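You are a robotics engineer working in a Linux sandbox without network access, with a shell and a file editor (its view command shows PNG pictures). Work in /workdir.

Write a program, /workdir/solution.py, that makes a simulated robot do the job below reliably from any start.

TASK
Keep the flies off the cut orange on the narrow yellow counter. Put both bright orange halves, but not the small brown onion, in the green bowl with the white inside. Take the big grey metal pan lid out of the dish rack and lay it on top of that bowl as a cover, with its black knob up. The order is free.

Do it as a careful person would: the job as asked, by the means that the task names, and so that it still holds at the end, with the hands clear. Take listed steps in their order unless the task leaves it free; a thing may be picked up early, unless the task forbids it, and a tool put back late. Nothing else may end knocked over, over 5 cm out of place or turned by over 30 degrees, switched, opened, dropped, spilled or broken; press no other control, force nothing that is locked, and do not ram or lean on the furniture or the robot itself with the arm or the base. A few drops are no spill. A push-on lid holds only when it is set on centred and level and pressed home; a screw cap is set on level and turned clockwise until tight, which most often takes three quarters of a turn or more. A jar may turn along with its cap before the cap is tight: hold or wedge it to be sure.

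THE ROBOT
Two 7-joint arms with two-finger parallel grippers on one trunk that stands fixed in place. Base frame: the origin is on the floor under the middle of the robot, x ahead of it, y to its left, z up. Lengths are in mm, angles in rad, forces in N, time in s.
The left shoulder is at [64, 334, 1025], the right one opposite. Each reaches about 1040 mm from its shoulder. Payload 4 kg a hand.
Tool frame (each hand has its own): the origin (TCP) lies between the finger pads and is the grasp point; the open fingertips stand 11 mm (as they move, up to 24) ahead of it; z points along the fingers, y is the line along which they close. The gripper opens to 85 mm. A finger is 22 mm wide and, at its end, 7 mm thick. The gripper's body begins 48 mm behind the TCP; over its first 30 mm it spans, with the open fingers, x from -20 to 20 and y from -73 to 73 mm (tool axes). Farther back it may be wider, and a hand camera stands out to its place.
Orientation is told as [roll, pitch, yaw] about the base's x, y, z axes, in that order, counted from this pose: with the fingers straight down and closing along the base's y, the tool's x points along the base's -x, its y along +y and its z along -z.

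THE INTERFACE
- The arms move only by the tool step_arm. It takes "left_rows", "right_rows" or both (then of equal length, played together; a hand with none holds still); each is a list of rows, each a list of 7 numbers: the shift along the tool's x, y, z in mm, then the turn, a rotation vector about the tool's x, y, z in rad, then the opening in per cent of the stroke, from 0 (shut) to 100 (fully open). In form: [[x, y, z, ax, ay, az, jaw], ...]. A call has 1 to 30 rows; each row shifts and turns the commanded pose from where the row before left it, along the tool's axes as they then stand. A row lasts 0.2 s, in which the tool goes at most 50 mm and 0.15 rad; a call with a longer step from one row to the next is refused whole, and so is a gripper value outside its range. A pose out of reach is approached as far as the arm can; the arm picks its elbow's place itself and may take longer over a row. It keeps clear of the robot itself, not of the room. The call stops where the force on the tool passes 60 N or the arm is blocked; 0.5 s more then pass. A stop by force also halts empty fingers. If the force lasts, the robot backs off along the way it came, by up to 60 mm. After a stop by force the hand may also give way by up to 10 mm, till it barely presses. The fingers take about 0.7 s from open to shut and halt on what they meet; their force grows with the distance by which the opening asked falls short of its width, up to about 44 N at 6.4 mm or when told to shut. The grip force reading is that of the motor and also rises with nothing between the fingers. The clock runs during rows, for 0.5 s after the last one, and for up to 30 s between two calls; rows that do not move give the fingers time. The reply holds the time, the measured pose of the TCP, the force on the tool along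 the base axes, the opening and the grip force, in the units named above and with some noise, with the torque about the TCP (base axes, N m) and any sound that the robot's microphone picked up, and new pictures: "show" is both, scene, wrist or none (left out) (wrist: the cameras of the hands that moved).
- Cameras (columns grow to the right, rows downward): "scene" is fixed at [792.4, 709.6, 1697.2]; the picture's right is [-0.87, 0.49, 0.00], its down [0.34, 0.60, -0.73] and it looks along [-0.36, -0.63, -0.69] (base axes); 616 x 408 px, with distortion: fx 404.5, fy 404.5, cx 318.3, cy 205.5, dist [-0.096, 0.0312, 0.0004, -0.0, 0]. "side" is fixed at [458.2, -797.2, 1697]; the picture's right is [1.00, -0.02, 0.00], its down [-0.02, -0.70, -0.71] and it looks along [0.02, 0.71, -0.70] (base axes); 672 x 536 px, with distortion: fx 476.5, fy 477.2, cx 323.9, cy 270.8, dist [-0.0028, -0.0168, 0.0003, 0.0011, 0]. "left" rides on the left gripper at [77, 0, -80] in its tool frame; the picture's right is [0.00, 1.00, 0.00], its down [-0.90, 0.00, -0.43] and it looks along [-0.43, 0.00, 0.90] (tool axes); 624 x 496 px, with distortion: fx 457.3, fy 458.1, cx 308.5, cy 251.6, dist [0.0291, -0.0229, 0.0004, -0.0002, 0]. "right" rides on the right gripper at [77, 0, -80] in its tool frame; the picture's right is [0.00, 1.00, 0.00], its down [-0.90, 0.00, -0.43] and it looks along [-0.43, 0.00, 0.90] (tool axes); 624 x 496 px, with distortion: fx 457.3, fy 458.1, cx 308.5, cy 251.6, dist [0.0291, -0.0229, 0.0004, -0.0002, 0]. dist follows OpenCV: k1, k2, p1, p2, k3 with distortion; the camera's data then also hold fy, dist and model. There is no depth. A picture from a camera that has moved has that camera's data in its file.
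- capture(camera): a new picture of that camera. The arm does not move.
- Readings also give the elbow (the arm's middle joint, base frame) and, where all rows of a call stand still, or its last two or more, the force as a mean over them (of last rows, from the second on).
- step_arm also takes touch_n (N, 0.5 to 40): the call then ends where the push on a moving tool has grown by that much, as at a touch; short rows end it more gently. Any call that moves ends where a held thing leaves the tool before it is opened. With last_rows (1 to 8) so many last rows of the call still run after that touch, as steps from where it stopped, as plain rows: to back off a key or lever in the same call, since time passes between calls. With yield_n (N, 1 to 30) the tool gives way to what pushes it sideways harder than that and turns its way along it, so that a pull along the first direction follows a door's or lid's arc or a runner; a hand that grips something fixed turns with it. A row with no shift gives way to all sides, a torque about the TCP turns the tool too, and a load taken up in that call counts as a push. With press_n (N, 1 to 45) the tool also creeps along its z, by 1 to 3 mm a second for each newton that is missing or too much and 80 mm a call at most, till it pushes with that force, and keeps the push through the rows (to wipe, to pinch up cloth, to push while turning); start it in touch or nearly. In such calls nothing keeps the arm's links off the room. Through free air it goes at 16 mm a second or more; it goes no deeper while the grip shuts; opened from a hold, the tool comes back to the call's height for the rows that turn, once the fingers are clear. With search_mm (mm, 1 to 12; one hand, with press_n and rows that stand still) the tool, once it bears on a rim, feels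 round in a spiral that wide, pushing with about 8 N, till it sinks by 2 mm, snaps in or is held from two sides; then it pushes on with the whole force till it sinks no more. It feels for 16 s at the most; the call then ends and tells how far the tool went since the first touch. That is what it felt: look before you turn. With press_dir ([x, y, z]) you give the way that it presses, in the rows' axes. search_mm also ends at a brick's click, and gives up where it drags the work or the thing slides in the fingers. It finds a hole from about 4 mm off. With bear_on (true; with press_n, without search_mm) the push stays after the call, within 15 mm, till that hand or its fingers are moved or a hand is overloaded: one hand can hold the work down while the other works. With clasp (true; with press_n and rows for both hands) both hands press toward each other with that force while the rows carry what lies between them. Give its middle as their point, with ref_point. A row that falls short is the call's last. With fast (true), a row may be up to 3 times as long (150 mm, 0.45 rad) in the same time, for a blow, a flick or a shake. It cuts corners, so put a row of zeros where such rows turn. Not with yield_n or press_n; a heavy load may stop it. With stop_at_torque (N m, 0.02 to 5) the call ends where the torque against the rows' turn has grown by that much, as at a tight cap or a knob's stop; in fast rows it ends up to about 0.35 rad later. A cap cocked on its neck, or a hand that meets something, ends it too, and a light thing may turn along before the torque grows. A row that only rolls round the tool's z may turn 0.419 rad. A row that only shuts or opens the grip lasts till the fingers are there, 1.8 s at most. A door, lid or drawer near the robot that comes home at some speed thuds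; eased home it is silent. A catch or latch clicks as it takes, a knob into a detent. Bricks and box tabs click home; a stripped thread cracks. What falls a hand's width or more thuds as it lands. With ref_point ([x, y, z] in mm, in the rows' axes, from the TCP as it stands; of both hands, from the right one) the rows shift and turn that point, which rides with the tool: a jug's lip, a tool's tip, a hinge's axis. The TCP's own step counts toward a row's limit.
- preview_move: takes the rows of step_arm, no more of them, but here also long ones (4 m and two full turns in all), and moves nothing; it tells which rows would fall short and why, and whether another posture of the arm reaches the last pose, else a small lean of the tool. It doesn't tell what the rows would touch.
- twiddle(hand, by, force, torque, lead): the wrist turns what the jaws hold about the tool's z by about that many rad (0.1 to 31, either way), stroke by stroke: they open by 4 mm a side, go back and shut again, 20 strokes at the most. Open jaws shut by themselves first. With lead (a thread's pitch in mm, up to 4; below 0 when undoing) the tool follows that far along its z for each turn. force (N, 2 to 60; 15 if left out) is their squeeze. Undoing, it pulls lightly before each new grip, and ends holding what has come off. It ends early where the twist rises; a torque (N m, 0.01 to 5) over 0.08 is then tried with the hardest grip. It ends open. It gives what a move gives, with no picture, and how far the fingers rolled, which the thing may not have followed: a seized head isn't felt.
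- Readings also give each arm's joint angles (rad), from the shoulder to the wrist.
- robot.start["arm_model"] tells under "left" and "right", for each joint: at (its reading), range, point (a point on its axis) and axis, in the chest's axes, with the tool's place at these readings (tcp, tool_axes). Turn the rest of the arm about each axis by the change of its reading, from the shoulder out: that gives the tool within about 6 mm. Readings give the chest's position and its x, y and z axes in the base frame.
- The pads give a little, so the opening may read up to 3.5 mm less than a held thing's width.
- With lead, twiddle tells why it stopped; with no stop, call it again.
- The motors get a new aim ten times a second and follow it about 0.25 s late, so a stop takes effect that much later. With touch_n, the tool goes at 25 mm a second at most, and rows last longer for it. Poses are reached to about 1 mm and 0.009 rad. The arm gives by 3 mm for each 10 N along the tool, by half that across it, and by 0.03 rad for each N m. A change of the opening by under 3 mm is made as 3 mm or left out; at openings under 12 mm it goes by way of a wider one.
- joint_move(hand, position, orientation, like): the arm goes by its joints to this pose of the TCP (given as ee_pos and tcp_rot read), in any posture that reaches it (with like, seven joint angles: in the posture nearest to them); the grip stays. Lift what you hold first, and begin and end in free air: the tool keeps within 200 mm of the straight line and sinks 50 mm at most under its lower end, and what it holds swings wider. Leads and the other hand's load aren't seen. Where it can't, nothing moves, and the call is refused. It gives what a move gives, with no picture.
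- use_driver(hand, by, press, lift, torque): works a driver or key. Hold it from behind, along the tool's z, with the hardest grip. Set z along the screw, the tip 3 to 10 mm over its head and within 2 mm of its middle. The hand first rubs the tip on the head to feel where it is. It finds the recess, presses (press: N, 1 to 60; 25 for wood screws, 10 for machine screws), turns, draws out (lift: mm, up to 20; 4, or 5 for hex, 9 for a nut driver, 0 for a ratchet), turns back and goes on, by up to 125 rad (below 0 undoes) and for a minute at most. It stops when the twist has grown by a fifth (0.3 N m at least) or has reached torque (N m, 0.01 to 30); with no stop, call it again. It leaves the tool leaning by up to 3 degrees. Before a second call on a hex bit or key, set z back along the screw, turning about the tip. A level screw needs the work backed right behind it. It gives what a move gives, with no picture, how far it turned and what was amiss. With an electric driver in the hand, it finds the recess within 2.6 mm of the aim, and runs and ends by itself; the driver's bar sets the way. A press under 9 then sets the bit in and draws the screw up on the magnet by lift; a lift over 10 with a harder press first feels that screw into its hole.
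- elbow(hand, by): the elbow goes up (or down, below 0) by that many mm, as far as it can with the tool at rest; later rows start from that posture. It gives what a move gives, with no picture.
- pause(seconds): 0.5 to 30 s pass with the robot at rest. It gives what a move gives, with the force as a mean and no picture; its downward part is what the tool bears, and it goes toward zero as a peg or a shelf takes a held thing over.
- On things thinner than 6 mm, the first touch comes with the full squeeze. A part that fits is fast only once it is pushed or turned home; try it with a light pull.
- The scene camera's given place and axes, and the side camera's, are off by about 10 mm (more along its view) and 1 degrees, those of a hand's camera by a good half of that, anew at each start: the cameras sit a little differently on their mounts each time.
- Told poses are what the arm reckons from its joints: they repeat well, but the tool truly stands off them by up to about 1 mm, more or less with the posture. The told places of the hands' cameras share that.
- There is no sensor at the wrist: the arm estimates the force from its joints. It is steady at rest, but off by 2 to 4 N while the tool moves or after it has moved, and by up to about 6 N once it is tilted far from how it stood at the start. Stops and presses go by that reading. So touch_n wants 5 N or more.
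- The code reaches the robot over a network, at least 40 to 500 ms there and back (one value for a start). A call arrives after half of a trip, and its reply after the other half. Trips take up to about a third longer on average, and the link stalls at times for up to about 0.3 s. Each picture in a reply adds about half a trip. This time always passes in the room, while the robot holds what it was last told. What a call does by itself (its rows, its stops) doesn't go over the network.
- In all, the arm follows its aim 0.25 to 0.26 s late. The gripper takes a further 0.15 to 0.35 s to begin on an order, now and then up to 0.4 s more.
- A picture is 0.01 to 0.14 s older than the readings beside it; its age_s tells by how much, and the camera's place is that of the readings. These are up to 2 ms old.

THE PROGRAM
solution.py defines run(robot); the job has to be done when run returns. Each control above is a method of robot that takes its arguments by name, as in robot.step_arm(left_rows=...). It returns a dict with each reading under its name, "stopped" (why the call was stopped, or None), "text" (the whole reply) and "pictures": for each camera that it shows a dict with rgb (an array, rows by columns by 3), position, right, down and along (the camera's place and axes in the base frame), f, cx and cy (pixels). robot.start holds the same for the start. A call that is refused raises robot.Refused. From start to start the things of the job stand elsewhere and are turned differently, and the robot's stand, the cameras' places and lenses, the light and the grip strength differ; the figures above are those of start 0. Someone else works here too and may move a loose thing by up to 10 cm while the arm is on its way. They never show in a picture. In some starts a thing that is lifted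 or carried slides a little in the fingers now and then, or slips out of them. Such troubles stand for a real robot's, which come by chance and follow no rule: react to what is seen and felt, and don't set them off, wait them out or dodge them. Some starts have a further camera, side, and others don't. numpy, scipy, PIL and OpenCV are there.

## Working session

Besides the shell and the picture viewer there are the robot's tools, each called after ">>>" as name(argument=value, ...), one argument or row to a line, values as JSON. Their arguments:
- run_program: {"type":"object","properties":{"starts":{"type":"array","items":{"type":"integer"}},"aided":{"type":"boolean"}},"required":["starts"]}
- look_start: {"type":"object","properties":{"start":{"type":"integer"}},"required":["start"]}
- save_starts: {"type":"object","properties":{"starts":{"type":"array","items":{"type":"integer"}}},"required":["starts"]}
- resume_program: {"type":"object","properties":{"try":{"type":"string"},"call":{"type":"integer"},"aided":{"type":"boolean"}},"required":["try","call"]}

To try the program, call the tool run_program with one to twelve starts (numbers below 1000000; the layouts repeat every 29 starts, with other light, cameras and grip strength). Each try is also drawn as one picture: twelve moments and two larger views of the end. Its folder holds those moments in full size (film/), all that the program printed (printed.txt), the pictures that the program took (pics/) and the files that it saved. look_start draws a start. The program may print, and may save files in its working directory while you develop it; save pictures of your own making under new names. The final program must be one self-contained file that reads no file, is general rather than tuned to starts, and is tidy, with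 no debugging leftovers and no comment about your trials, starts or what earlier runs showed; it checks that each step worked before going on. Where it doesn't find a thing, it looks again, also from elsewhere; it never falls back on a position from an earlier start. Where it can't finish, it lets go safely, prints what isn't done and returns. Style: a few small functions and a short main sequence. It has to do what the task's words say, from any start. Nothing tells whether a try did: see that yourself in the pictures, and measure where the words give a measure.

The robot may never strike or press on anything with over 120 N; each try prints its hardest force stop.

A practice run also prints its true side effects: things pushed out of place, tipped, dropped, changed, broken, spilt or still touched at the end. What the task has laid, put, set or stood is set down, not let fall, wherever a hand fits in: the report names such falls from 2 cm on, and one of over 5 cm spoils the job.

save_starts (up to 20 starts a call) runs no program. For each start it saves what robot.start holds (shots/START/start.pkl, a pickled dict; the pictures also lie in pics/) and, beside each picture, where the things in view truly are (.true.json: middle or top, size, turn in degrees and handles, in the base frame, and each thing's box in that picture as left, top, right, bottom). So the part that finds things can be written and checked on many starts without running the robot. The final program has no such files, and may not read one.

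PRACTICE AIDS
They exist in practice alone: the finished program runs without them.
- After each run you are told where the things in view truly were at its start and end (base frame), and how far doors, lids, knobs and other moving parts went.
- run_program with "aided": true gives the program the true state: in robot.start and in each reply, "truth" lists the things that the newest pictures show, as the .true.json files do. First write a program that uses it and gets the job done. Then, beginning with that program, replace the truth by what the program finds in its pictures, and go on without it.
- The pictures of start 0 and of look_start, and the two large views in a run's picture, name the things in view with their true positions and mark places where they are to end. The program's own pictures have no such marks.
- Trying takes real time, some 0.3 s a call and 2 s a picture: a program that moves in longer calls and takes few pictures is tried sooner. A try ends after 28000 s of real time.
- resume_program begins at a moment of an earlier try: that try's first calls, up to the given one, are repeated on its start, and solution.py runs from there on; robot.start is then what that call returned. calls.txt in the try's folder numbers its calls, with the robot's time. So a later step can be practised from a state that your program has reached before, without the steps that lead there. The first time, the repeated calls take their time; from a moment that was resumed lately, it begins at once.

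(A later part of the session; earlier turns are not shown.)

```bash
cd /workdir; cat > dump.py <<'E'
import pickle,json,glob,sys
for s in range(40):
    d=pickle.load(open(f'shots/{s}/start.pkl','rb'))
    th={}
    for f in glob.glob(f'shots/{s}/pics/*.true.json'):
        for t in json.load(open(f))['things']:
            th[(t['name'],tuple(t.get('centre',t.get('top',[]))))]=t
    print(s,'side' in d['pictures'],d['left_ee_pos'],d['right_ee_pos'],d['chest position'], d['pictures']['scene']['position'],d['pictures']['scene']['rgb'].shape)
    for k in sorted(th):
        t=th[k]
        if 'size' not in t: print('   ',t); continue
        print('    ',t['name'],t['centre'],t['size'] if s<3 else '',t['yaw'],t['tilt'],t.get('handles',''))
E
python3 dump.py
```

```text
0 True [373.1, 51.5, 1194.0] [292.6, -236.1, 1231.1] [-0.0, -0.0, 1024.6] [ 792.4  709.6 1697.2] (408, 616, 3)
     dish soap bottle [735.0, -12.0, 1026.0] [66.0, 66.0, 262.0] 0.0 0 
     enamel bowl [564.0, -142.0, 925.0] [150.0, 146.0, 61.0] 179.0 0 
     mixing bowl [705.0, 145.0, 962.0] [200.0, 199.0, 95.0] 0.0 0 
     orange half [580.0, -461.0, 914.0] [74.0, 74.0, 38.0] -119.0 0 
     orange half [600.0, -339.0, 914.0] [74.0, 74.0, 38.0] -68.0 0 
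     pan lid [605.0, 365.0, 1030.0] [250.0, 250.0, 45.0] 180.0 105 [[588.0, 365.0, 1025.0]]
     salad bowl [705.0, 145.0, 1002.0] [208.0, 207.0, 71.0] 0.0 0 
1 True [458.9, 28.9, 1193.3] [346.7, -418.3, 1193.3] [0.1, 0.0, 1024.7] [ 715.   752.6 2209.3] (408, 616, 3)
     dish soap bottle [735.0, -12.0, 1026.0] [66.0, 66.0, 262.0] 0.0 0 
     enamel bowl [569.0, -256.0, 925.0] [150.0, 146.0, 61.0] -154.0 0 
    {'name': 'left hutch door', 'centre': [726.0, -403.0, 1199.0], 'handles': [[722.0, -150.0, 1210.0]], 'moves': 'slides', 'axis': [0.0, -1.0, 0.0], 'now': 0.0, 'shut_open': [0.0, 500.0], 'box': [-10, 398, 173, 506]}
     mixing bowl [705.0, 145.0, 962.0] [200.0, 199.0, 95.0] 0.0 0 
     orange half [513.0, -618.0, 914.0] [74.0, 74.0, 38.0] -5.0 0 
     orange half [629.0, -582.0, 914.0] [74.0, 74.0, 38.0] 54.0 0 
     pan lid [605.0, 365.0, 1030.0] [250.0, 250.0, 45.0] 180.0 105 [[588.0, 365.0, 1025.0]]
     salad bowl [705.0, 145.0, 1002.0] [208.0, 207.0, 71.0] 0.0 0 
2 True [357.4, 117.3, 1193.4] [269.9, -611.2, 1193.5] [-0.1, -0.1, 1024.7] [ 691.6  581.5 1996. ] (408, 616, 3)
     dish soap bottle [735.0, 88.0, 1026.0] [66.0, 66.0, 262.0] 0.0 0 
     enamel bowl [587.0, -74.0, 925.0] [150.0, 146.0, 61.0] 131.0 0 
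     mixing bowl [705.0, 245.0, 962.0] [200.0, 199.0, 95.0] 0.0 0 
     onion [563.0, -636.0, 921.0] [56.0, 59.0, 51.0] 0.0 0 
     orange half [617.0, -333.0, 914.0] [74.0, 74.0, 38.0] 151.0 0 
     orange half [628.0, -521.0, 914.0] [74.0, 74.0, 38.0] -42.0 0 
     pan lid [605.0, 465.0, 1030.0] [250.0, 250.0, 45.0] 180.0 105 [[588.0, 465.0, 1025.0]]
     salad bowl [705.0, 245.0, 1002.0] [208.0, 207.0, 71.0] 0.0 0 
3 True [460.0, 2.6, 1193.6] [362.8, -281.4, 1193.3] [0.1, -0.0, 1024.8] [ 738.7  704.9 1817.9] (408, 616, 3)
     dish soap bottle [735.0, 38.0, 1026.0]  0.0 0 
     enamel bowl [547.0, -188.0, 925.0]  12.0 0 
    {'name': 'left hutch door', 'centre': [726.0, -353.0, 1199.0], 'handles': [[722.0, -100.0, 1210.0]], 'moves': 'slides', 'axis': [0.0, -1.0, 0.0], 'now': 0.0, 'shut_open': [0.0, 500.0], 'box': [-10, 403, 254, 506]}
     mixing bowl [705.0, 195.0, 962.0]  0.0 0 
     orange half [541.0, -424.0, 914.0]  59.0 0 
     orange half [544.0, -634.0, 914.0]  172.0 0 
     pan lid [605.0, 415.0, 1030.0]  180.0 105 [[588.0, 415.0, 1025.0]]
     salad bowl [705.0, 195.0, 1002.0]  0.0 0 
4 True [359.5, 110.4, 1193.4] [321.1, -195.4, 1193.5] [0.0, -0.1, 1025.0] [ 667.6  742.4 1761.8] (408, 616, 3)
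     dish soap bottle [735.0, 38.0, 1026.0]  0.0 0 
     enamel bowl [570.0, -93.0, 925.0]  177.0 0 
    {'name': 'left hutch door', 'centre': [726.0, -353.0, 1199.0], 'handles': [[722.0, -100.0, 1210.0]], 'moves': 'slides', 'axis': [0.0, -1.0, 0.0], 'now': 0.0, 'shut_open': [0.0, 500.0], 'box': [67, 459, 150, 506]}
     mixing bowl [705.0, 195.0, 962.0]  0.0 0 
     orange half [513.0, -237.0, 914.0]  -87.0 0 
     orange half [517.0, -384.0, 914.0]  -27.0 0 
     pan lid [605.0, 415.0, 1030.0]  180.0 105 [[588.0, 415.0, 1025.0]]
     salad bowl [705.0, 195.0, 1002.0]  0.0 0 
5 True [376.3, 0.3, 1221.3] [281.2, -249.8, 1260.1] [-0.1, 0.1, 1024.9] [ 659.7  584.8 1946.8] (408, 616, 3)
     dish soap bottle [735.0, 38.0, 1026.0]  0.0 0 
     enamel bowl [593.0, -257.0, 925.0]  -143.0 0 
     orange half [494.0, -595.0, 915.0]  -82.0 1 
     orange half [513.0, -463.0, 914.0]  66.0 0 
     pan lid [605.0, 415.0, 1030.0]  180.0 105 [[588.0, 415.0, 1025.0]]
     salad bowl [705.0, 195.0, 1002.0]  0.0 0 
6 True [339.9, 160.9, 1226.5] [336.7, -167.2, 1193.5] [0.1, 0.0, 1024.8] [ 797.   828.8 1749.4] (408, 616, 3)
     enamel bowl [563.0, 26.0, 925.0]  -164.0 0 
    {'name': 'left hutch door', 'centre': [726.0, -253.0, 1199.0], 'handles': [[722.0, 0.0, 1210.0]], 'moves': 'slides', 'axis': [0.0, -1.0, 0.0], 'now': 0.0, 'shut_open': [0.0, 500.0], 'box': [78, 447, 209, 506]}
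     orange half [529.0, -231.0, 914.0]  48.0 0 
     orange half [589.0, -416.0, 914.0]  -162.0 0 
     pan lid [605.0, 515.0, 1030.0]  180.0 105 [[588.0, 515.0, 1025.0]]
7 True [373.7, 44.9, 1223.5] [366.7, -401.3, 1193.0] [-0.2, -0.2, 1024.8] [ 817.1  686.4 1864.4] (408, 616, 3)
     enamel bowl [579.0, -173.0, 925.0]  2.0 0 
    {'name': 'left hutch door', 'centre': [776.0, -353.0, 1199.0], 'handles': [[772.0, -100.0, 1210.0]], 'moves': 'slides', 'axis': [0.0, -1.0, 0.0], 'now': 0.0, 'shut_open': [0.0, 500.0], 'box': [80, 455, 223, 506]}
     orange half [589.0, -806.0, 914.0]  73.0 0 
     orange half [668.0, -460.0, 914.0]  136.0 0 
     pan lid [655.0, 415.0, 1030.0]  180.0 105 [[638.0, 415.0, 1025.0]]
8 True [376.3, 6.3, 1242.8] [231.3, -632.8, 1193.2] [-0.1, 0.0, 1024.9] [ 689.   781.3 2197.4] (408, 616, 3)
     dish soap bottle [735.0, -12.0, 1026.0]  0.0 0 
     enamel bowl [530.0, -145.0, 925.0]  95.0 0 
     onion [563.0, -731.0, 921.0]  0.0 0 
     orange half [497.0, -522.0, 915.0]  -41.0 1 
     orange half [626.0, -473.0, 914.0]  168.0 0 
     pan lid [605.0, 365.0, 1030.0]  180.0 105 [[588.0, 365.0, 1025.0]]
     salad bowl [705.0, 145.0, 1002.0]  0.0 0 
9 True [367.3, 82.4, 1193.4] [291.6, -236.4, 1232.1] [-0.0, 0.1, 1024.8] [ 719.9 1417.3 2249.4] (408, 616, 3)
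     enamel bowl [607.0, -86.0, 925.0]  141.0 0 
     orange half [589.0, -689.0, 914.0]  -167.0 0 
     orange half [650.0, -290.0, 914.0]  -11.0 0 
     pan lid [655.0, 465.0, 1030.0]  180.0 105 [[638.0, 465.0, 1025.0]]
10 True [359.8, 111.7, 1193.6] [372.7, -269.5, 1193.3] [0.0, 0.2, 1024.9] [ 744.1 -918.3 1998.2] (408, 616, 3)
     dish soap bottle [735.0, 88.0, 1026.0]  0.0 0 
     enamel bowl [564.0, -101.0, 925.0]  -118.0 0 
    {'name': 'left hutch door', 'centre': [726.0, -303.0, 1199.0], 'handles': [[722.0, -50.0, 1210.0]], 'moves': 'slides', 'axis': [0.0, -1.0, 0.0], 'now': 0.0, 'shut_open': [0.0, 500.0], 'box': [91, 471, 201, 506]}
     mixing bowl [705.0, 245.0, 962.0]  0.0 0 
     orange half [498.0, -281.0, 915.0]  110.0 1 
     orange half [559.0, -414.0, 914.0]  -168.0 0 
     pan lid [605.0, 465.0, 1030.0]  180.0 105 [[588.0, 465.0, 1025.0]]
     salad bowl [705.0, 245.0, 1002.0]  0.0 0 
11 True [371.7, 56.2, 1229.1] [289.6, -239.7, 1240.0] [0.0, 0.0, 1024.9] [ 873.3  597.2 1772.5] (408, 616, 3)
     dish soap bottle [735.0, -12.0, 1026.0]  0.0 0 
     enamel bowl [561.0, -105.0, 925.0]  171.0 0 
     mixing bowl [705.0, 145.0, 962.0]  0.0 0 
     orange half [583.0, -461.0, 914.0]  -60.0 0 
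     orange half [613.0, -278.0, 914.0]  114.0 0 
     pan lid [605.0, 365.0, 1030.0]  180.0 105 [[588.0, 365.0, 1025.0]]
     salad bowl [705.0, 145.0, 1002.0]  0.0 0 
12 True [369.8, 69.4, 1193.3] [351.2, -297.5, 1193.4] [-0.1, 0.0, 1024.9] [ 701.8 1015.6 1943.8] (408, 616, 3)
     dish soap bottle [735.0, -12.0, 1026.0]  0.0 0 
     enamel bowl [542.0, -129.0, 925.0]  -97.0 0 
    {'name': 'left hutch door', 'centre': [726.0, -403.0, 1199.0], 'handles': [[722.0, -150.0, 1210.0]], 'moves': 'slides', 'axis': [0.0, -1.0, 0.0], 'now': 0.0, 'shut_open': [0.0, 500.0], 'box': [-10, 449, 144, 506]}
     mixing bowl [705.0, 145.0, 962.0]  0.0 0 
     orange half [525.0, -426.0, 914.0]  50.0 0 
     orange half [584.0, -579.0, 914.0]  151.0 0 
     pan lid [605.0, 365.0, 1030.0]  180.0 105 [[588.0, 365.0, 1025.0]]
     salad bowl [705.0, 145.0, 1002.0]  0.0 0 
13 True [374.4, 31.1, 1250.4] [355.1, -291.7, 1193.5] [-0.2, 0.1, 1024.8] [ 822.3 1111.2 1771. ] (408, 616, 3)
     enamel bowl [593.0, -183.0, 925.0]  -85.0 0 
    {'name': 'left hutch door', 'centre': [776.0, -403.0, 1199.0], 'handles': [[772.0, -150.0, 1210.0]], 'moves': 'slides', 'axis': [0.0, -1.0, 0.0], 'now': 0.0, 'shut_open': [0.0, 500.0], 'box': [82, 442, 196, 506]}
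     orange half [598.0, -375.0, 914.0]  112.0 0 
     orange half [644.0, -516.0, 914.0]  86.0 0 
     pan lid [655.0, 365.0, 1030.0]  180.0 105 [[638.0, 365.0, 1025.0]]
14 True [367.1, 83.8, 1193.5] [268.3, -610.9, 1193.5] [-0.0, 0.1, 1024.9] [ 857.6  694.6 1803.5] (408, 616, 3)
     enamel bowl [622.0, -91.0, 925.0]  74.0 0 
     onion [613.0, -609.0, 921.0]  0.0 0 
     orange half [595.0, -438.0, 914.0]  1.0 0 
     orange half [691.0, -384.0, 914.0]  82.0 0 
     pan lid [655.0, 415.0, 1030.0]  180.0 105 [[638.0, 415.0, 1025.0]]
15 True [365.0, 90.7, 1193.7] [388.4, -247.1, 1193.7] [-0.1, 0.0, 1024.8] [  493.8 -1152.5  1770. ] (408, 616, 3)
     enamel bowl [630.0, -105.0, 925.0]  85.0 0 
    {'name': 'left hutch door', 'centre': [776.0, -353.0, 1199.0], 'handles': [[772.0, -100.0, 1210.0]], 'moves': 'slides', 'axis': [0.0, -1.0, 0.0], 'now': 0.0, 'shut_open': [0.0, 500.0], 'box': [89, 488, 181, 506]}
     onion [613.0, -510.0, 921.0]  0.0 0 
     orange half [592.0, -362.0, 914.0]  44.0 0 
     orange half [691.0, -450.0, 914.0]  178.0 0 
     pan lid [655.0, 415.0, 1030.0]  180.0 105 [[638.0, 415.0, 1025.0]]
16 True [366.4, 82.9, 1193.1] [324.7, -188.6, 1225.8] [0.0, 0.0, 1025.0] [ 846.9  605.9 1863.1] (408, 616, 3)
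     enamel bowl [610.0, -106.0, 925.0]  12.0 0 
     orange half [565.0, -501.0, 914.0]  153.0 0 
     orange half [630.0, -366.0, 914.0]  152.0 0 
     pan lid [655.0, 415.0, 1030.0]  180.0 105 [[638.0, 415.0, 1025.0]]
17 True [459.5, 17.8, 1193.4] [321.2, -329.0, 1193.5] [0.2, -0.1, 1024.6] [ 740.5  527.9 1975.5] (408, 616, 3)
     dish soap bottle [785.0, 38.0, 1026.0]  0.0 0 
     enamel bowl [601.0, -240.0, 925.0]  73.0 0 
     mixing bowl [755.0, 195.0, 962.0]  0.0 0 
     orange half [548.0, -587.0, 915.0]  -91.0 1 
     orange half [680.0, -494.0, 914.0]  107.0 0 
     pan lid [655.0, 415.0, 1030.0]  180.0 105 [[638.0, 415.0, 1025.0]]
     salad bowl [755.0, 195.0, 1002.0]  0.0 0 
18 True [459.5, 17.2, 1193.5] [332.5, -317.7, 1219.2] [-0.0, -0.0, 1025.0] [ 853.1  734.4 1641.3] (408, 616, 3)
     dish soap bottle [735.0, -12.0, 1026.0]  0.0 0 
     enamel bowl [538.0, -147.0, 925.0]  -3.0 0 
    {'name': 'left hutch door', 'centre': [726.0, -403.0, 1199.0], 'handles': [[722.0, -150.0, 1210.0]], 'moves': 'slides', 'axis': [0.0, -1.0, 0.0], 'now': 0.0, 'shut_open': [0.0, 500.0], 'box': [-10, 386, 187, 506]}
     mixing bowl [705.0, 145.0, 962.0]  0.0 0 
     orange half [506.0, -619.0, 914.0]  147.0 0 
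     orange half [524.0, -431.0, 914.0]  -172.0 0 
     pan lid [605.0, 365.0, 1030.0]  180.0 105 [[588.0, 365.0, 1025.0]]
     salad bowl [705.0, 145.0, 1002.0]  0.0 0 
19 True [370.9, 63.7, 1193.4] [325.6, -188.6, 1193.4] [0.1, 0.2, 1024.7] [ 836.8  802.9 1619.9] (408, 616, 3)
     dish soap bottle [735.0, 38.0, 1026.0]  0.0 0 
     enamel bowl [561.0, -105.0, 925.0]  125.0 0 
    {'name': 'left hutch door', 'centre': [726.0, -353.0, 1199.0], 'handles': [[722.0, -100.0, 1210.0]], 'moves': 'slides', 'axis': [0.0, -1.0, 0.0], 'now': 0.0, 'shut_open': [0.0, 500.0], 'box': [-10, 450, 197, 506]}
     mixing bowl [705.0, 195.0, 962.0]  0.0 0 
     orange half [565.0, -284.0, 914.0]  -167.0 0 
     orange half [598.0, -415.0, 914.0]  -6.0 0 
     pan lid [605.0, 415.0, 1030.0]  180.0 105 [[588.0, 415.0, 1025.0]]
     salad bowl [705.0, 195.0, 1002.0]  0.0 0 
20 True [357.7, 115.2, 1193.4] [272.3, -608.1, 1215.1] [-0.1, 0.1, 1024.8] [ 685.7  799.9 1818.1] (408, 616, 3)
     enamel bowl [587.0, -123.0, 925.0]  110.0 0 
     orange half [650.0, -452.0, 914.0]  39.0 0 
     orange half [682.0, -317.0, 914.0]  14.0 0 
     pan lid [655.0, 465.0, 1030.0]  180.0 105 [[638.0, 465.0, 1025.0]]
21 True [367.5, 78.7, 1193.5] [359.9, -285.5, 1193.2] [-0.1, -0.1, 1024.9] [ 770.   645.7 1905.4] (408, 616, 3)
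     dish soap bottle [735.0, 88.0, 1026.0]  0.0 0 
     enamel bowl [563.0, -45.0, 925.0]  -156.0 0 
    {'name': 'left hutch door', 'centre': [726.0, -303.0, 1199.0], 'handles': [[722.0, -50.0, 1210.0]], 'moves': 'slides', 'axis': [0.0, -1.0, 0.0], 'now': 0.0, 'shut_open': [0.0, 500.0], 'box': [-10, 457, 233, 506]}
     mixing bowl [705.0, 245.0, 962.0]  0.0 0 
     orange half [510.0, -551.0, 914.0]  -70.0 0 
     orange half [526.0, -392.0, 914.0]  126.0 0 
     pan lid [605.0, 465.0, 1030.0]  180.0 105 [[588.0, 465.0, 1025.0]]
     salad bowl [705.0, 245.0, 1002.0]  0.0 0 
22 True [459.0, -16.8, 1193.5] [186.6, -647.9, 1192.9] [-0.1, 0.1, 1024.8] [ 737.1  988.  1996.4] (408, 616, 3)
     dish soap bottle [735.0, -12.0, 1026.0]  0.0 0 
     enamel bowl [536.0, -139.0, 925.0]  -77.0 0 
     mixing bowl [705.0, 145.0, 962.0]  0.0 0 
     orange half [527.0, -690.0, 914.0]  -164.0 0 
     orange half [631.0, -696.0, 914.0]  108.0 0 
     pan lid [605.0, 365.0, 1030.0]  180.0 105 [[588.0, 365.0, 1025.0]]
     salad bowl [705.0, 145.0, 1002.0]  0.0 0 
23 True [371.7, 59.0, 1193.4] [349.5, -299.7, 1193.4] [0.1, -0.1, 1024.7] [ 770.7 1062.7 1845.2] (408, 616, 3)
     dish soap bottle [735.0, -12.0, 1026.0]  0.0 0 
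     enamel bowl [535.0, -214.0, 925.0]  -179.0 0 
    {'name': 'left hutch door', 'centre': [726.0, -403.0, 1199.0], 'handles': [[722.0, -150.0, 1210.0]], 'moves': 'slides', 'axis': [0.0, -1.0, 0.0], 'now': 0.0, 'shut_open': [0.0, 500.0], 'box': [-10, 448, 160, 506]}
     mixing bowl [705.0, 145.0, 962.0]  0.0 0 
     orange half [503.0, -550.0, 914.0]  -136.0 0 
     orange half [568.0, -350.0, 914.0]  -175.0 0 
     pan lid [605.0, 365.0, 1030.0]  180.0 105 [[588.0, 365.0, 1025.0]]
     salad bowl [705.0, 145.0, 1002.0]  0.0 0 
24 True [458.9, 34.9, 1193.8] [337.1, -311.9, 1193.4] [-0.1, 0.1, 1024.8] [ 625.1  620.1 1882. ] (408, 616, 3)
     dish soap bottle [735.0, -12.0, 1026.0]  0.0 0 
     enamel bowl [556.0, -116.0, 925.0]  -37.0 0 
    {'name': 'left hutch door', 'centre': [726.0, -403.0, 1199.0], 'handles': [[722.0, -150.0, 1210.0]], 'moves': 'slides', 'axis': [0.0, -1.0, 0.0], 'now': 0.0, 'shut_open': [0.0, 500.0], 'box': [-10, 391, 168, 506]}
     mixing bowl [705.0, 145.0, 962.0]  0.0 0 
     orange half [506.0, -455.0, 914.0]  -61.0 0 
     orange half [627.0, -583.0, 914.0]  -77.0 0 
     pan lid [605.0, 365.0, 1030.0]  180.0 105 [[588.0, 365.0, 1025.0]]
     salad bowl [705.0, 145.0, 1002.0]  0.0 0 
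25 True [370.1, 67.6, 1193.1] [326.0, -187.8, 1221.4] [-0.2, 0.2, 1024.8] [ 777.6  967.4 2015.1] (408, 616, 3)
     dish soap bottle [735.0, 38.0, 1026.0]  0.0 0 
     enamel bowl [557.0, -84.0, 925.0]  122.0 0 
    {'name': 'left hutch door', 'centre': [726.0, -353.0, 1199.0], 'handles': [[722.0, -100.0, 1210.0]], 'moves': 'slides', 'axis': [0.0, -1.0, 0.0], 'now': 0.0, 'shut_open': [0.0, 500.0], 'box': [-10, 457, 202, 506]}
     mixing bowl [705.0, 195.0, 962.0]  0.0 0 
     orange half [550.0, -255.0, 914.0]  0.0 0 
     orange half [596.0, -374.0, 914.0]  109.0 0 
     pan lid [605.0, 415.0, 1030.0]  180.0 105 [[588.0, 415.0, 1025.0]]
     salad bowl [705.0, 195.0, 1002.0]  0.0 0 
26 True [374.7, -33.7, 1193.5] [310.8, -445.6, 1193.6] [0.1, -0.2, 1024.8] [ 828.9  681.  1767. ] (408, 616, 3)
     dish soap bottle [735.0, -12.0, 1026.0]  0.0 0 
     enamel bowl [583.0, -356.0, 925.0]  45.0 0 
    {'name': 'left hutch door', 'centre': [726.0, -403.0, 1199.0], 'handles': [[722.0, -150.0, 1210.0]], 'moves': 'slides', 'axis': [0.0, -1.0, 0.0], 'now': 0.0, 'shut_open': [0.0, 500.0], 'box': [87, 454, 243, 506]}
     mixing bowl [705.0, 145.0, 962.0]  0.0 0 
     orange half [534.0, -731.0, 914.0]  -99.0 0 
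     orange half [551.0, -536.0, 914.0]  92.0 0 
     pan lid [605.0, 365.0, 1030.0]  180.0 105 [[588.0, 365.0, 1025.0]]
     salad bowl [705.0, 145.0, 1002.0]  0.0 0 
27 True [369.7, 68.8, 1193.3] [374.9, -266.9, 1193.1] [0.1, 0.1, 1025.0] [ 728.2  582.5 1894.7] (408, 616, 3)
     dish soap bottle [735.0, 38.0, 1026.0]  0.0 0 
     enamel bowl [558.0, -112.0, 925.0]  16.0 0 
    {'name': 'left hutch door', 'centre': [726.0, -353.0, 1199.0], 'handles': [[722.0, -100.0, 1210.0]], 'moves': 'slides', 'axis': [0.0, -1.0, 0.0], 'now': 0.0, 'shut_open': [0.0, 500.0], 'box': [87, 453, 195, 506]}
     mixing bowl [705.0, 195.0, 962.0]  0.0 0 
     onion [563.0, -550.0, 921.0]  0.0 0 
     orange half [506.0, -283.0, 914.0]  70.0 0 
     orange half [610.0, -414.0, 914.0]  -161.0 0 
     pan lid [605.0, 415.0, 1030.0]  180.0 105 [[588.0, 415.0, 1025.0]]
     salad bowl [705.0, 195.0, 1002.0]  0.0 0 
28 True [459.1, -21.0, 1193.5] [293.8, -234.7, 1233.6] [0.2, -0.1, 1025.0] [ 721.8  681.7 1922.2] (408, 616, 3)
     dish soap bottle [785.0, 88.0, 1026.0]  0.0 0 
     enamel bowl [587.0, -325.0, 925.0]  92.0 0 
    {'name': 'left hutch door', 'centre': [776.0, -303.0, 1199.0], 'handles': [[772.0, -50.0, 1210.0]], 'moves': 'slides', 'axis': [0.0, -1.0, 0.0], 'now': 0.0, 'shut_open': [0.0, 500.0], 'box': [76, 430, 321, 506]}
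     orange half [550.0, -474.0, 914.0]  14.0 1 
     orange half [693.0, -550.0, 914.0]  78.0 0 
     pan lid [655.0, 465.0, 1030.0]  180.0 105 [[638.0, 465.0, 1025.0]]
     salad bowl [755.0, 245.0, 1002.0]  0.0 0 
29 True [366.8, 82.0, 1193.6] [359.2, -287.1, 1193.0] [-0.1, -0.0, 1024.9] [ 729.   750.8 2178. ] (408, 616, 3)
     dish soap bottle [735.0, -12.0, 1026.0]  0.0 0 
     enamel bowl [564.0, -142.0, 925.0]  179.0 0 
    {'name': 'left hutch door', 'centre': [726.0, -403.0, 1199.0], 'handles': [[722.0, -150.0, 1210.0]], 'moves': 'slides', 'axis': [0.0, -1.0, 0.0], 'now': 0.0, 'shut_open': [0.0, 500.0], 'box': [47, 463, 119, 506]}
     mixing bowl [705.0, 145.0, 962.0]  0.0 0 
     onion [563.0, -571.0, 921.0]  0.0 0 
     orange half [580.0, -461.0, 914.0]  -119.0 0 
     orange half [600.0, -339.0, 914.0]  -68.0 0 
     pan lid [605.0, 365.0, 1030.0]  180.0 105 [[588.0, 365.0, 1025.0]]
     salad bowl [705.0, 145.0, 1002.0]  0.0 0 
30 True [373.6, -49.4, 1193.5] [338.2, -312.3, 1193.6] [-0.2, -0.1, 1024.9] [ 715.9  553.  1912.4] (408, 616, 3)
     dish soap bottle [735.0, -12.0, 1026.0]  0.0 0 
     enamel bowl [569.0, -256.0, 925.0]  -154.0 0 
    {'name': 'left hutch door', 'centre': [726.0, -403.0, 1199.0], 'handles': [[722.0, -150.0, 1210.0]], 'moves': 'slides', 'axis': [0.0, -1.0, 0.0], 'now': 0.0, 'shut_open': [0.0, 500.0], 'box': [83, 445, 256, 506]}
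     orange half [513.0, -618.0, 914.0]  -5.0 0 
     orange half [629.0, -582.0, 914.0]  54.0 0 
     pan lid [605.0, 365.0, 1030.0]  180.0 105 [[588.0, 365.0, 1025.0]]
     salad bowl [705.0, 145.0, 1002.0]  0.0 0 
31 True [371.4, 59.6, 1193.7] [272.9, -603.5, 1216.0] [0.1, -0.0, 1024.7] [ 763.1  606.4 1959.7] (408, 616, 3)
     dish soap bottle [735.0, 88.0, 1026.0]  0.0 0 
     enamel bowl [587.0, -74.0, 925.0]  131.0 0 
     onion [563.0, -636.0, 921.0]  0.0 0 
     orange half [617.0, -333.0, 914.0]  151.0 0 
     orange half [628.0, -521.0, 914.0]  -42.0 0 
     pan lid [605.0, 465.0, 1030.0]  180.0 105 [[588.0, 465.0, 1025.0]]
     salad bowl [705.0, 245.0, 1002.0]  0.0 0 
32 True [372.4, 54.6, 1193.6] [346.7, -301.0, 1192.6] [0.1, -0.1, 1024.9] [ 802.1 1145.4 1794.1] (408, 616, 3)
     dish soap bottle [735.0, 38.0, 1026.0]  0.0 0 
     enamel bowl [547.0, -188.0, 925.0]  12.0 0 
    {'name': 'left hutch door', 'centre': [726.0, -353.0, 1199.0], 'handles': [[722.0, -100.0, 1210.0]], 'moves': 'slides', 'axis': [0.0, -1.0, 0.0], 'now': 0.0, 'shut_open': [0.0, 500.0], 'box': [88, 457, 210, 506]}
     mixing bowl [705.0, 195.0, 962.0]  0.0 0 
     orange half [541.0, -424.0, 914.0]  59.0 0 
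     orange half [544.0, -634.0, 914.0]  172.0 0 
     pan lid [605.0, 415.0, 1030.0]  180.0 105 [[588.0, 415.0, 1025.0]]
     salad bowl [705.0, 195.0, 1002.0]  0.0 0 
33 True [365.2, 91.3, 1193.4] [377.3, -263.5, 1193.5] [0.0, 0.0, 1024.7] [ 740.9  825.7 1623.6] (408, 616, 3)
     dish soap bottle [735.0, 38.0, 1026.0]  0.0 0 
     enamel bowl [570.0, -93.0, 925.0]  177.0 0 
    {'name': 'left hutch door', 'centre': [726.0, -353.0, 1199.0], 'handles': [[722.0, -100.0, 1210.0]], 'moves': 'slides', 'axis': [0.0, -1.0, 0.0], 'now': 0.0, 'shut_open': [0.0, 500.0], 'box': [-10, 460, 175, 506]}
     mixing bowl [705.0, 195.0, 962.0]  0.0 0 
     onion [563.0, -511.0, 921.0]  0.0 0 
     orange half [513.0, -237.0, 914.0]  -87.0 0 
     orange half [517.0, -384.0, 914.0]  -27.0 0 
     pan lid [605.0, 415.0, 1030.0]  180.0 105 [[588.0, 415.0, 1025.0]]
     salad bowl [705.0, 195.0, 1002.0]  0.0 0 
34 True [459.7, 10.4, 1193.6] [347.0, -419.1, 1217.9] [0.1, 0.0, 1024.9] [ 670.3  794.  1727.8] (408, 616, 3)
     dish soap bottle [735.0, 38.0, 1026.0]  0.0 0 
     enamel bowl [593.0, -257.0, 925.0]  -143.0 0 
    {'name': 'left hutch door', 'centre': [726.0, -353.0, 1199.0], 'handles': [[722.0, -100.0, 1210.0]], 'moves': 'slides', 'axis': [0.0, -1.0, 0.0], 'now': 0.0, 'shut_open': [0.0, 500.0], 'box': [-10, 393, 249, 506]}
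     mixing bowl [705.0, 195.0, 962.0]  0.0 0 
     orange half [494.0, -595.0, 915.0]  -82.0 1 
     orange half [513.0, -463.0, 914.0]  66.0 0 
     pan lid [605.0, 415.0, 1030.0]  180.0 105 [[588.0, 415.0, 1025.0]]
     salad bowl [705.0, 195.0, 1002.0]  0.0 0 
35 True [340.5, 159.7, 1193.4] [348.7, -141.9, 1193.7] [-0.1, 0.0, 1024.8] [ 639.9  817.3 1821.3] (408, 616, 3)
     dish soap bottle [735.0, 138.0, 1026.0]  0.0 0 
     enamel bowl [563.0, 26.0, 925.0]  -164.0 0 
    {'name': 'left hutch door', 'centre': [726.0, -253.0, 1199.0], 'handles': [[722.0, 0.0, 1210.0]], 'moves': 'slides', 'axis': [0.0, -1.0, 0.0], 'now': 0.0, 'shut_open': [0.0, 500.0], 'box': [-10, 479, 210, 506]}
     orange half [529.0, -231.0, 914.0]  48.0 0 
     orange half [589.0, -416.0, 914.0]  -162.0 0 
     pan lid [605.0, 515.0, 1030.0]  180.0 105 [[588.0, 515.0, 1025.0]]
     salad bowl [705.0, 295.0, 1002.0]  0.0 0 
36 True [458.9, -30.2, 1192.7] [355.6, -410.8, 1193.5] [-0.0, 0.1, 1024.9] [-292.9 -563.3 1823.1] (408, 616, 3)
     dish soap bottle [785.0, 38.0, 1026.0]  0.0 0 
     enamel bowl [579.0, -173.0, 925.0]  2.0 0 
    {'name': 'left hutch door', 'centre': [776.0, -353.0, 1199.0], 'handles': [[772.0, -100.0, 1210.0]], 'moves': 'slides', 'axis': [0.0, -1.0, 0.0], 'now': 0.0, 'shut_open': [0.0, 500.0], 'box': [-10, 435, 288, 506]}
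     mixing bowl [755.0, 195.0, 962.0]  0.0 0 
     orange half [589.0, -806.0, 914.0]  73.0 0 
     orange half [668.0, -460.0, 914.0]  136.0 0 
     pan lid [655.0, 415.0, 1030.0]  180.0 105 [[638.0, 415.0, 1025.0]]
     salad bowl [755.0, 195.0, 1002.0]  0.0 0 
37 True [459.9, 9.2, 1193.5] [327.3, -323.4, 1193.2] [-0.1, -0.1, 1024.9] [ 706.   787.6 1632.4] (408, 616, 3)
     dish soap bottle [735.0, -12.0, 1026.0]  0.0 0 
     enamel bowl [530.0, -145.0, 925.0]  95.0 0 
    {'name': 'left hutch door', 'centre': [726.0, -403.0, 1199.0], 'handles': [[722.0, -150.0, 1210.0]], 'moves': 'slides', 'axis': [0.0, -1.0, 0.0], 'now': 0.0, 'shut_open': [0.0, 500.0], 'box': [-10, 396, 204, 506]}
     mixing bowl [705.0, 145.0, 962.0]  0.0 0 
     orange half [497.0, -522.0, 915.0]  -41.0 1 
     orange half [626.0, -473.0, 914.0]  168.0 0 
     pan lid [605.0, 365.0, 1030.0]  180.0 105 [[588.0, 365.0, 1025.0]]
     salad bowl [705.0, 145.0, 1002.0]  0.0 0 
38 True [364.5, 94.3, 1218.0] [368.1, -276.3, 1213.9] [-0.1, 0.0, 1024.9] [ 927.2  828.6 1665.8] (408, 616, 3)
     enamel bowl [607.0, -86.0, 925.0]  141.0 0 
    {'name': 'left hutch door', 'centre': [776.0, -303.0, 1199.0], 'handles': [[772.0, -50.0, 1210.0]], 'moves': 'slides', 'axis': [0.0, -1.0, 0.0], 'now': 0.0, 'shut_open': [0.0, 500.0], 'box': [89, 464, 224, 506]}
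     orange half [589.0, -689.0, 914.0]  -167.0 0 
     orange half [650.0, -290.0, 914.0]  -11.0 0 
     pan lid [655.0, 465.0, 1030.0]  180.0 105 [[638.0, 465.0, 1025.0]]
39 True [366.4, 87.0, 1193.8] [337.4, -166.6, 1228.4] [-0.0, -0.0, 1024.7] [ 829.9  723.1 1758.8] (408, 616, 3)
     dish soap bottle [735.0, 88.0, 1026.0]  0.0 0 
     enamel bowl [564.0, -101.0, 925.0]  -118.0 0 
    {'name': 'left hutch door', 'centre': [726.0, -303.0, 1199.0], 'handles': [[722.0, -50.0, 1210.0]], 'moves': 'slides', 'axis': [0.0, -1.0, 0.0], 'now': 0.0, 'shut_open': [0.0, 500.0], 'box': [-10, 463, 224, 506]}
     mixing bowl [705.0, 245.0, 962.0]  0.0 0 
     orange half [498.0, -281.0, 915.0]  110.0 1 
     orange half [559.0, -414.0, 914.0]  -168.0 0 
     pan lid [605.0, 465.0, 1030.0]  180.0 105 [[588.0, 465.0, 1025.0]]
     salad bowl [705.0, 245.0, 1002.0]  0.0 0 
```

```bash
cd /workdir; mkdir -p v; cat > mont.py <<'E'
import pickle,sys,cv2,numpy as np
def mont(ims,cols,scale=1):
    h=max(i.shape[0] for i in ims); w=max(i.shape[1] for i in ims)
    rows=(len(ims)+cols-1)//cols
    M=np.zeros((rows*h,cols*w,3),np.uint8)
    for k,i in enumerate(ims):
        M[k//cols*h:k//cols*h+i.shape[0],k%cols*w:k%cols*w+i.shape[1]]=i
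    return cv2.resize(M,None,fx=scale,fy=scale,interpolation=cv2.INTER_AREA)
if __name__=='__main__':
    cam=sys.argv[1]; a,b=int(sys.argv[2]),int(sys.argv[3])
    ims=[]
    for s in range(a,b):
        d=pickle.load(open(f'shots/{s}/start.pkl','rb'))
        im=d['pictures'][cam]['rgb'][:,:,::-1].copy()
        cv2.putText(im,str(s),(5,25),0,0.9,(0,255,255),2)
        ims.append(im)
    cv2.imwrite('v/m.png',mont(ims,3,1))
E
python3 mont.py scene 0 12; cp v/m.png v/m1.png; python3 mont.py side 1 10
```

```text
(no output)
```

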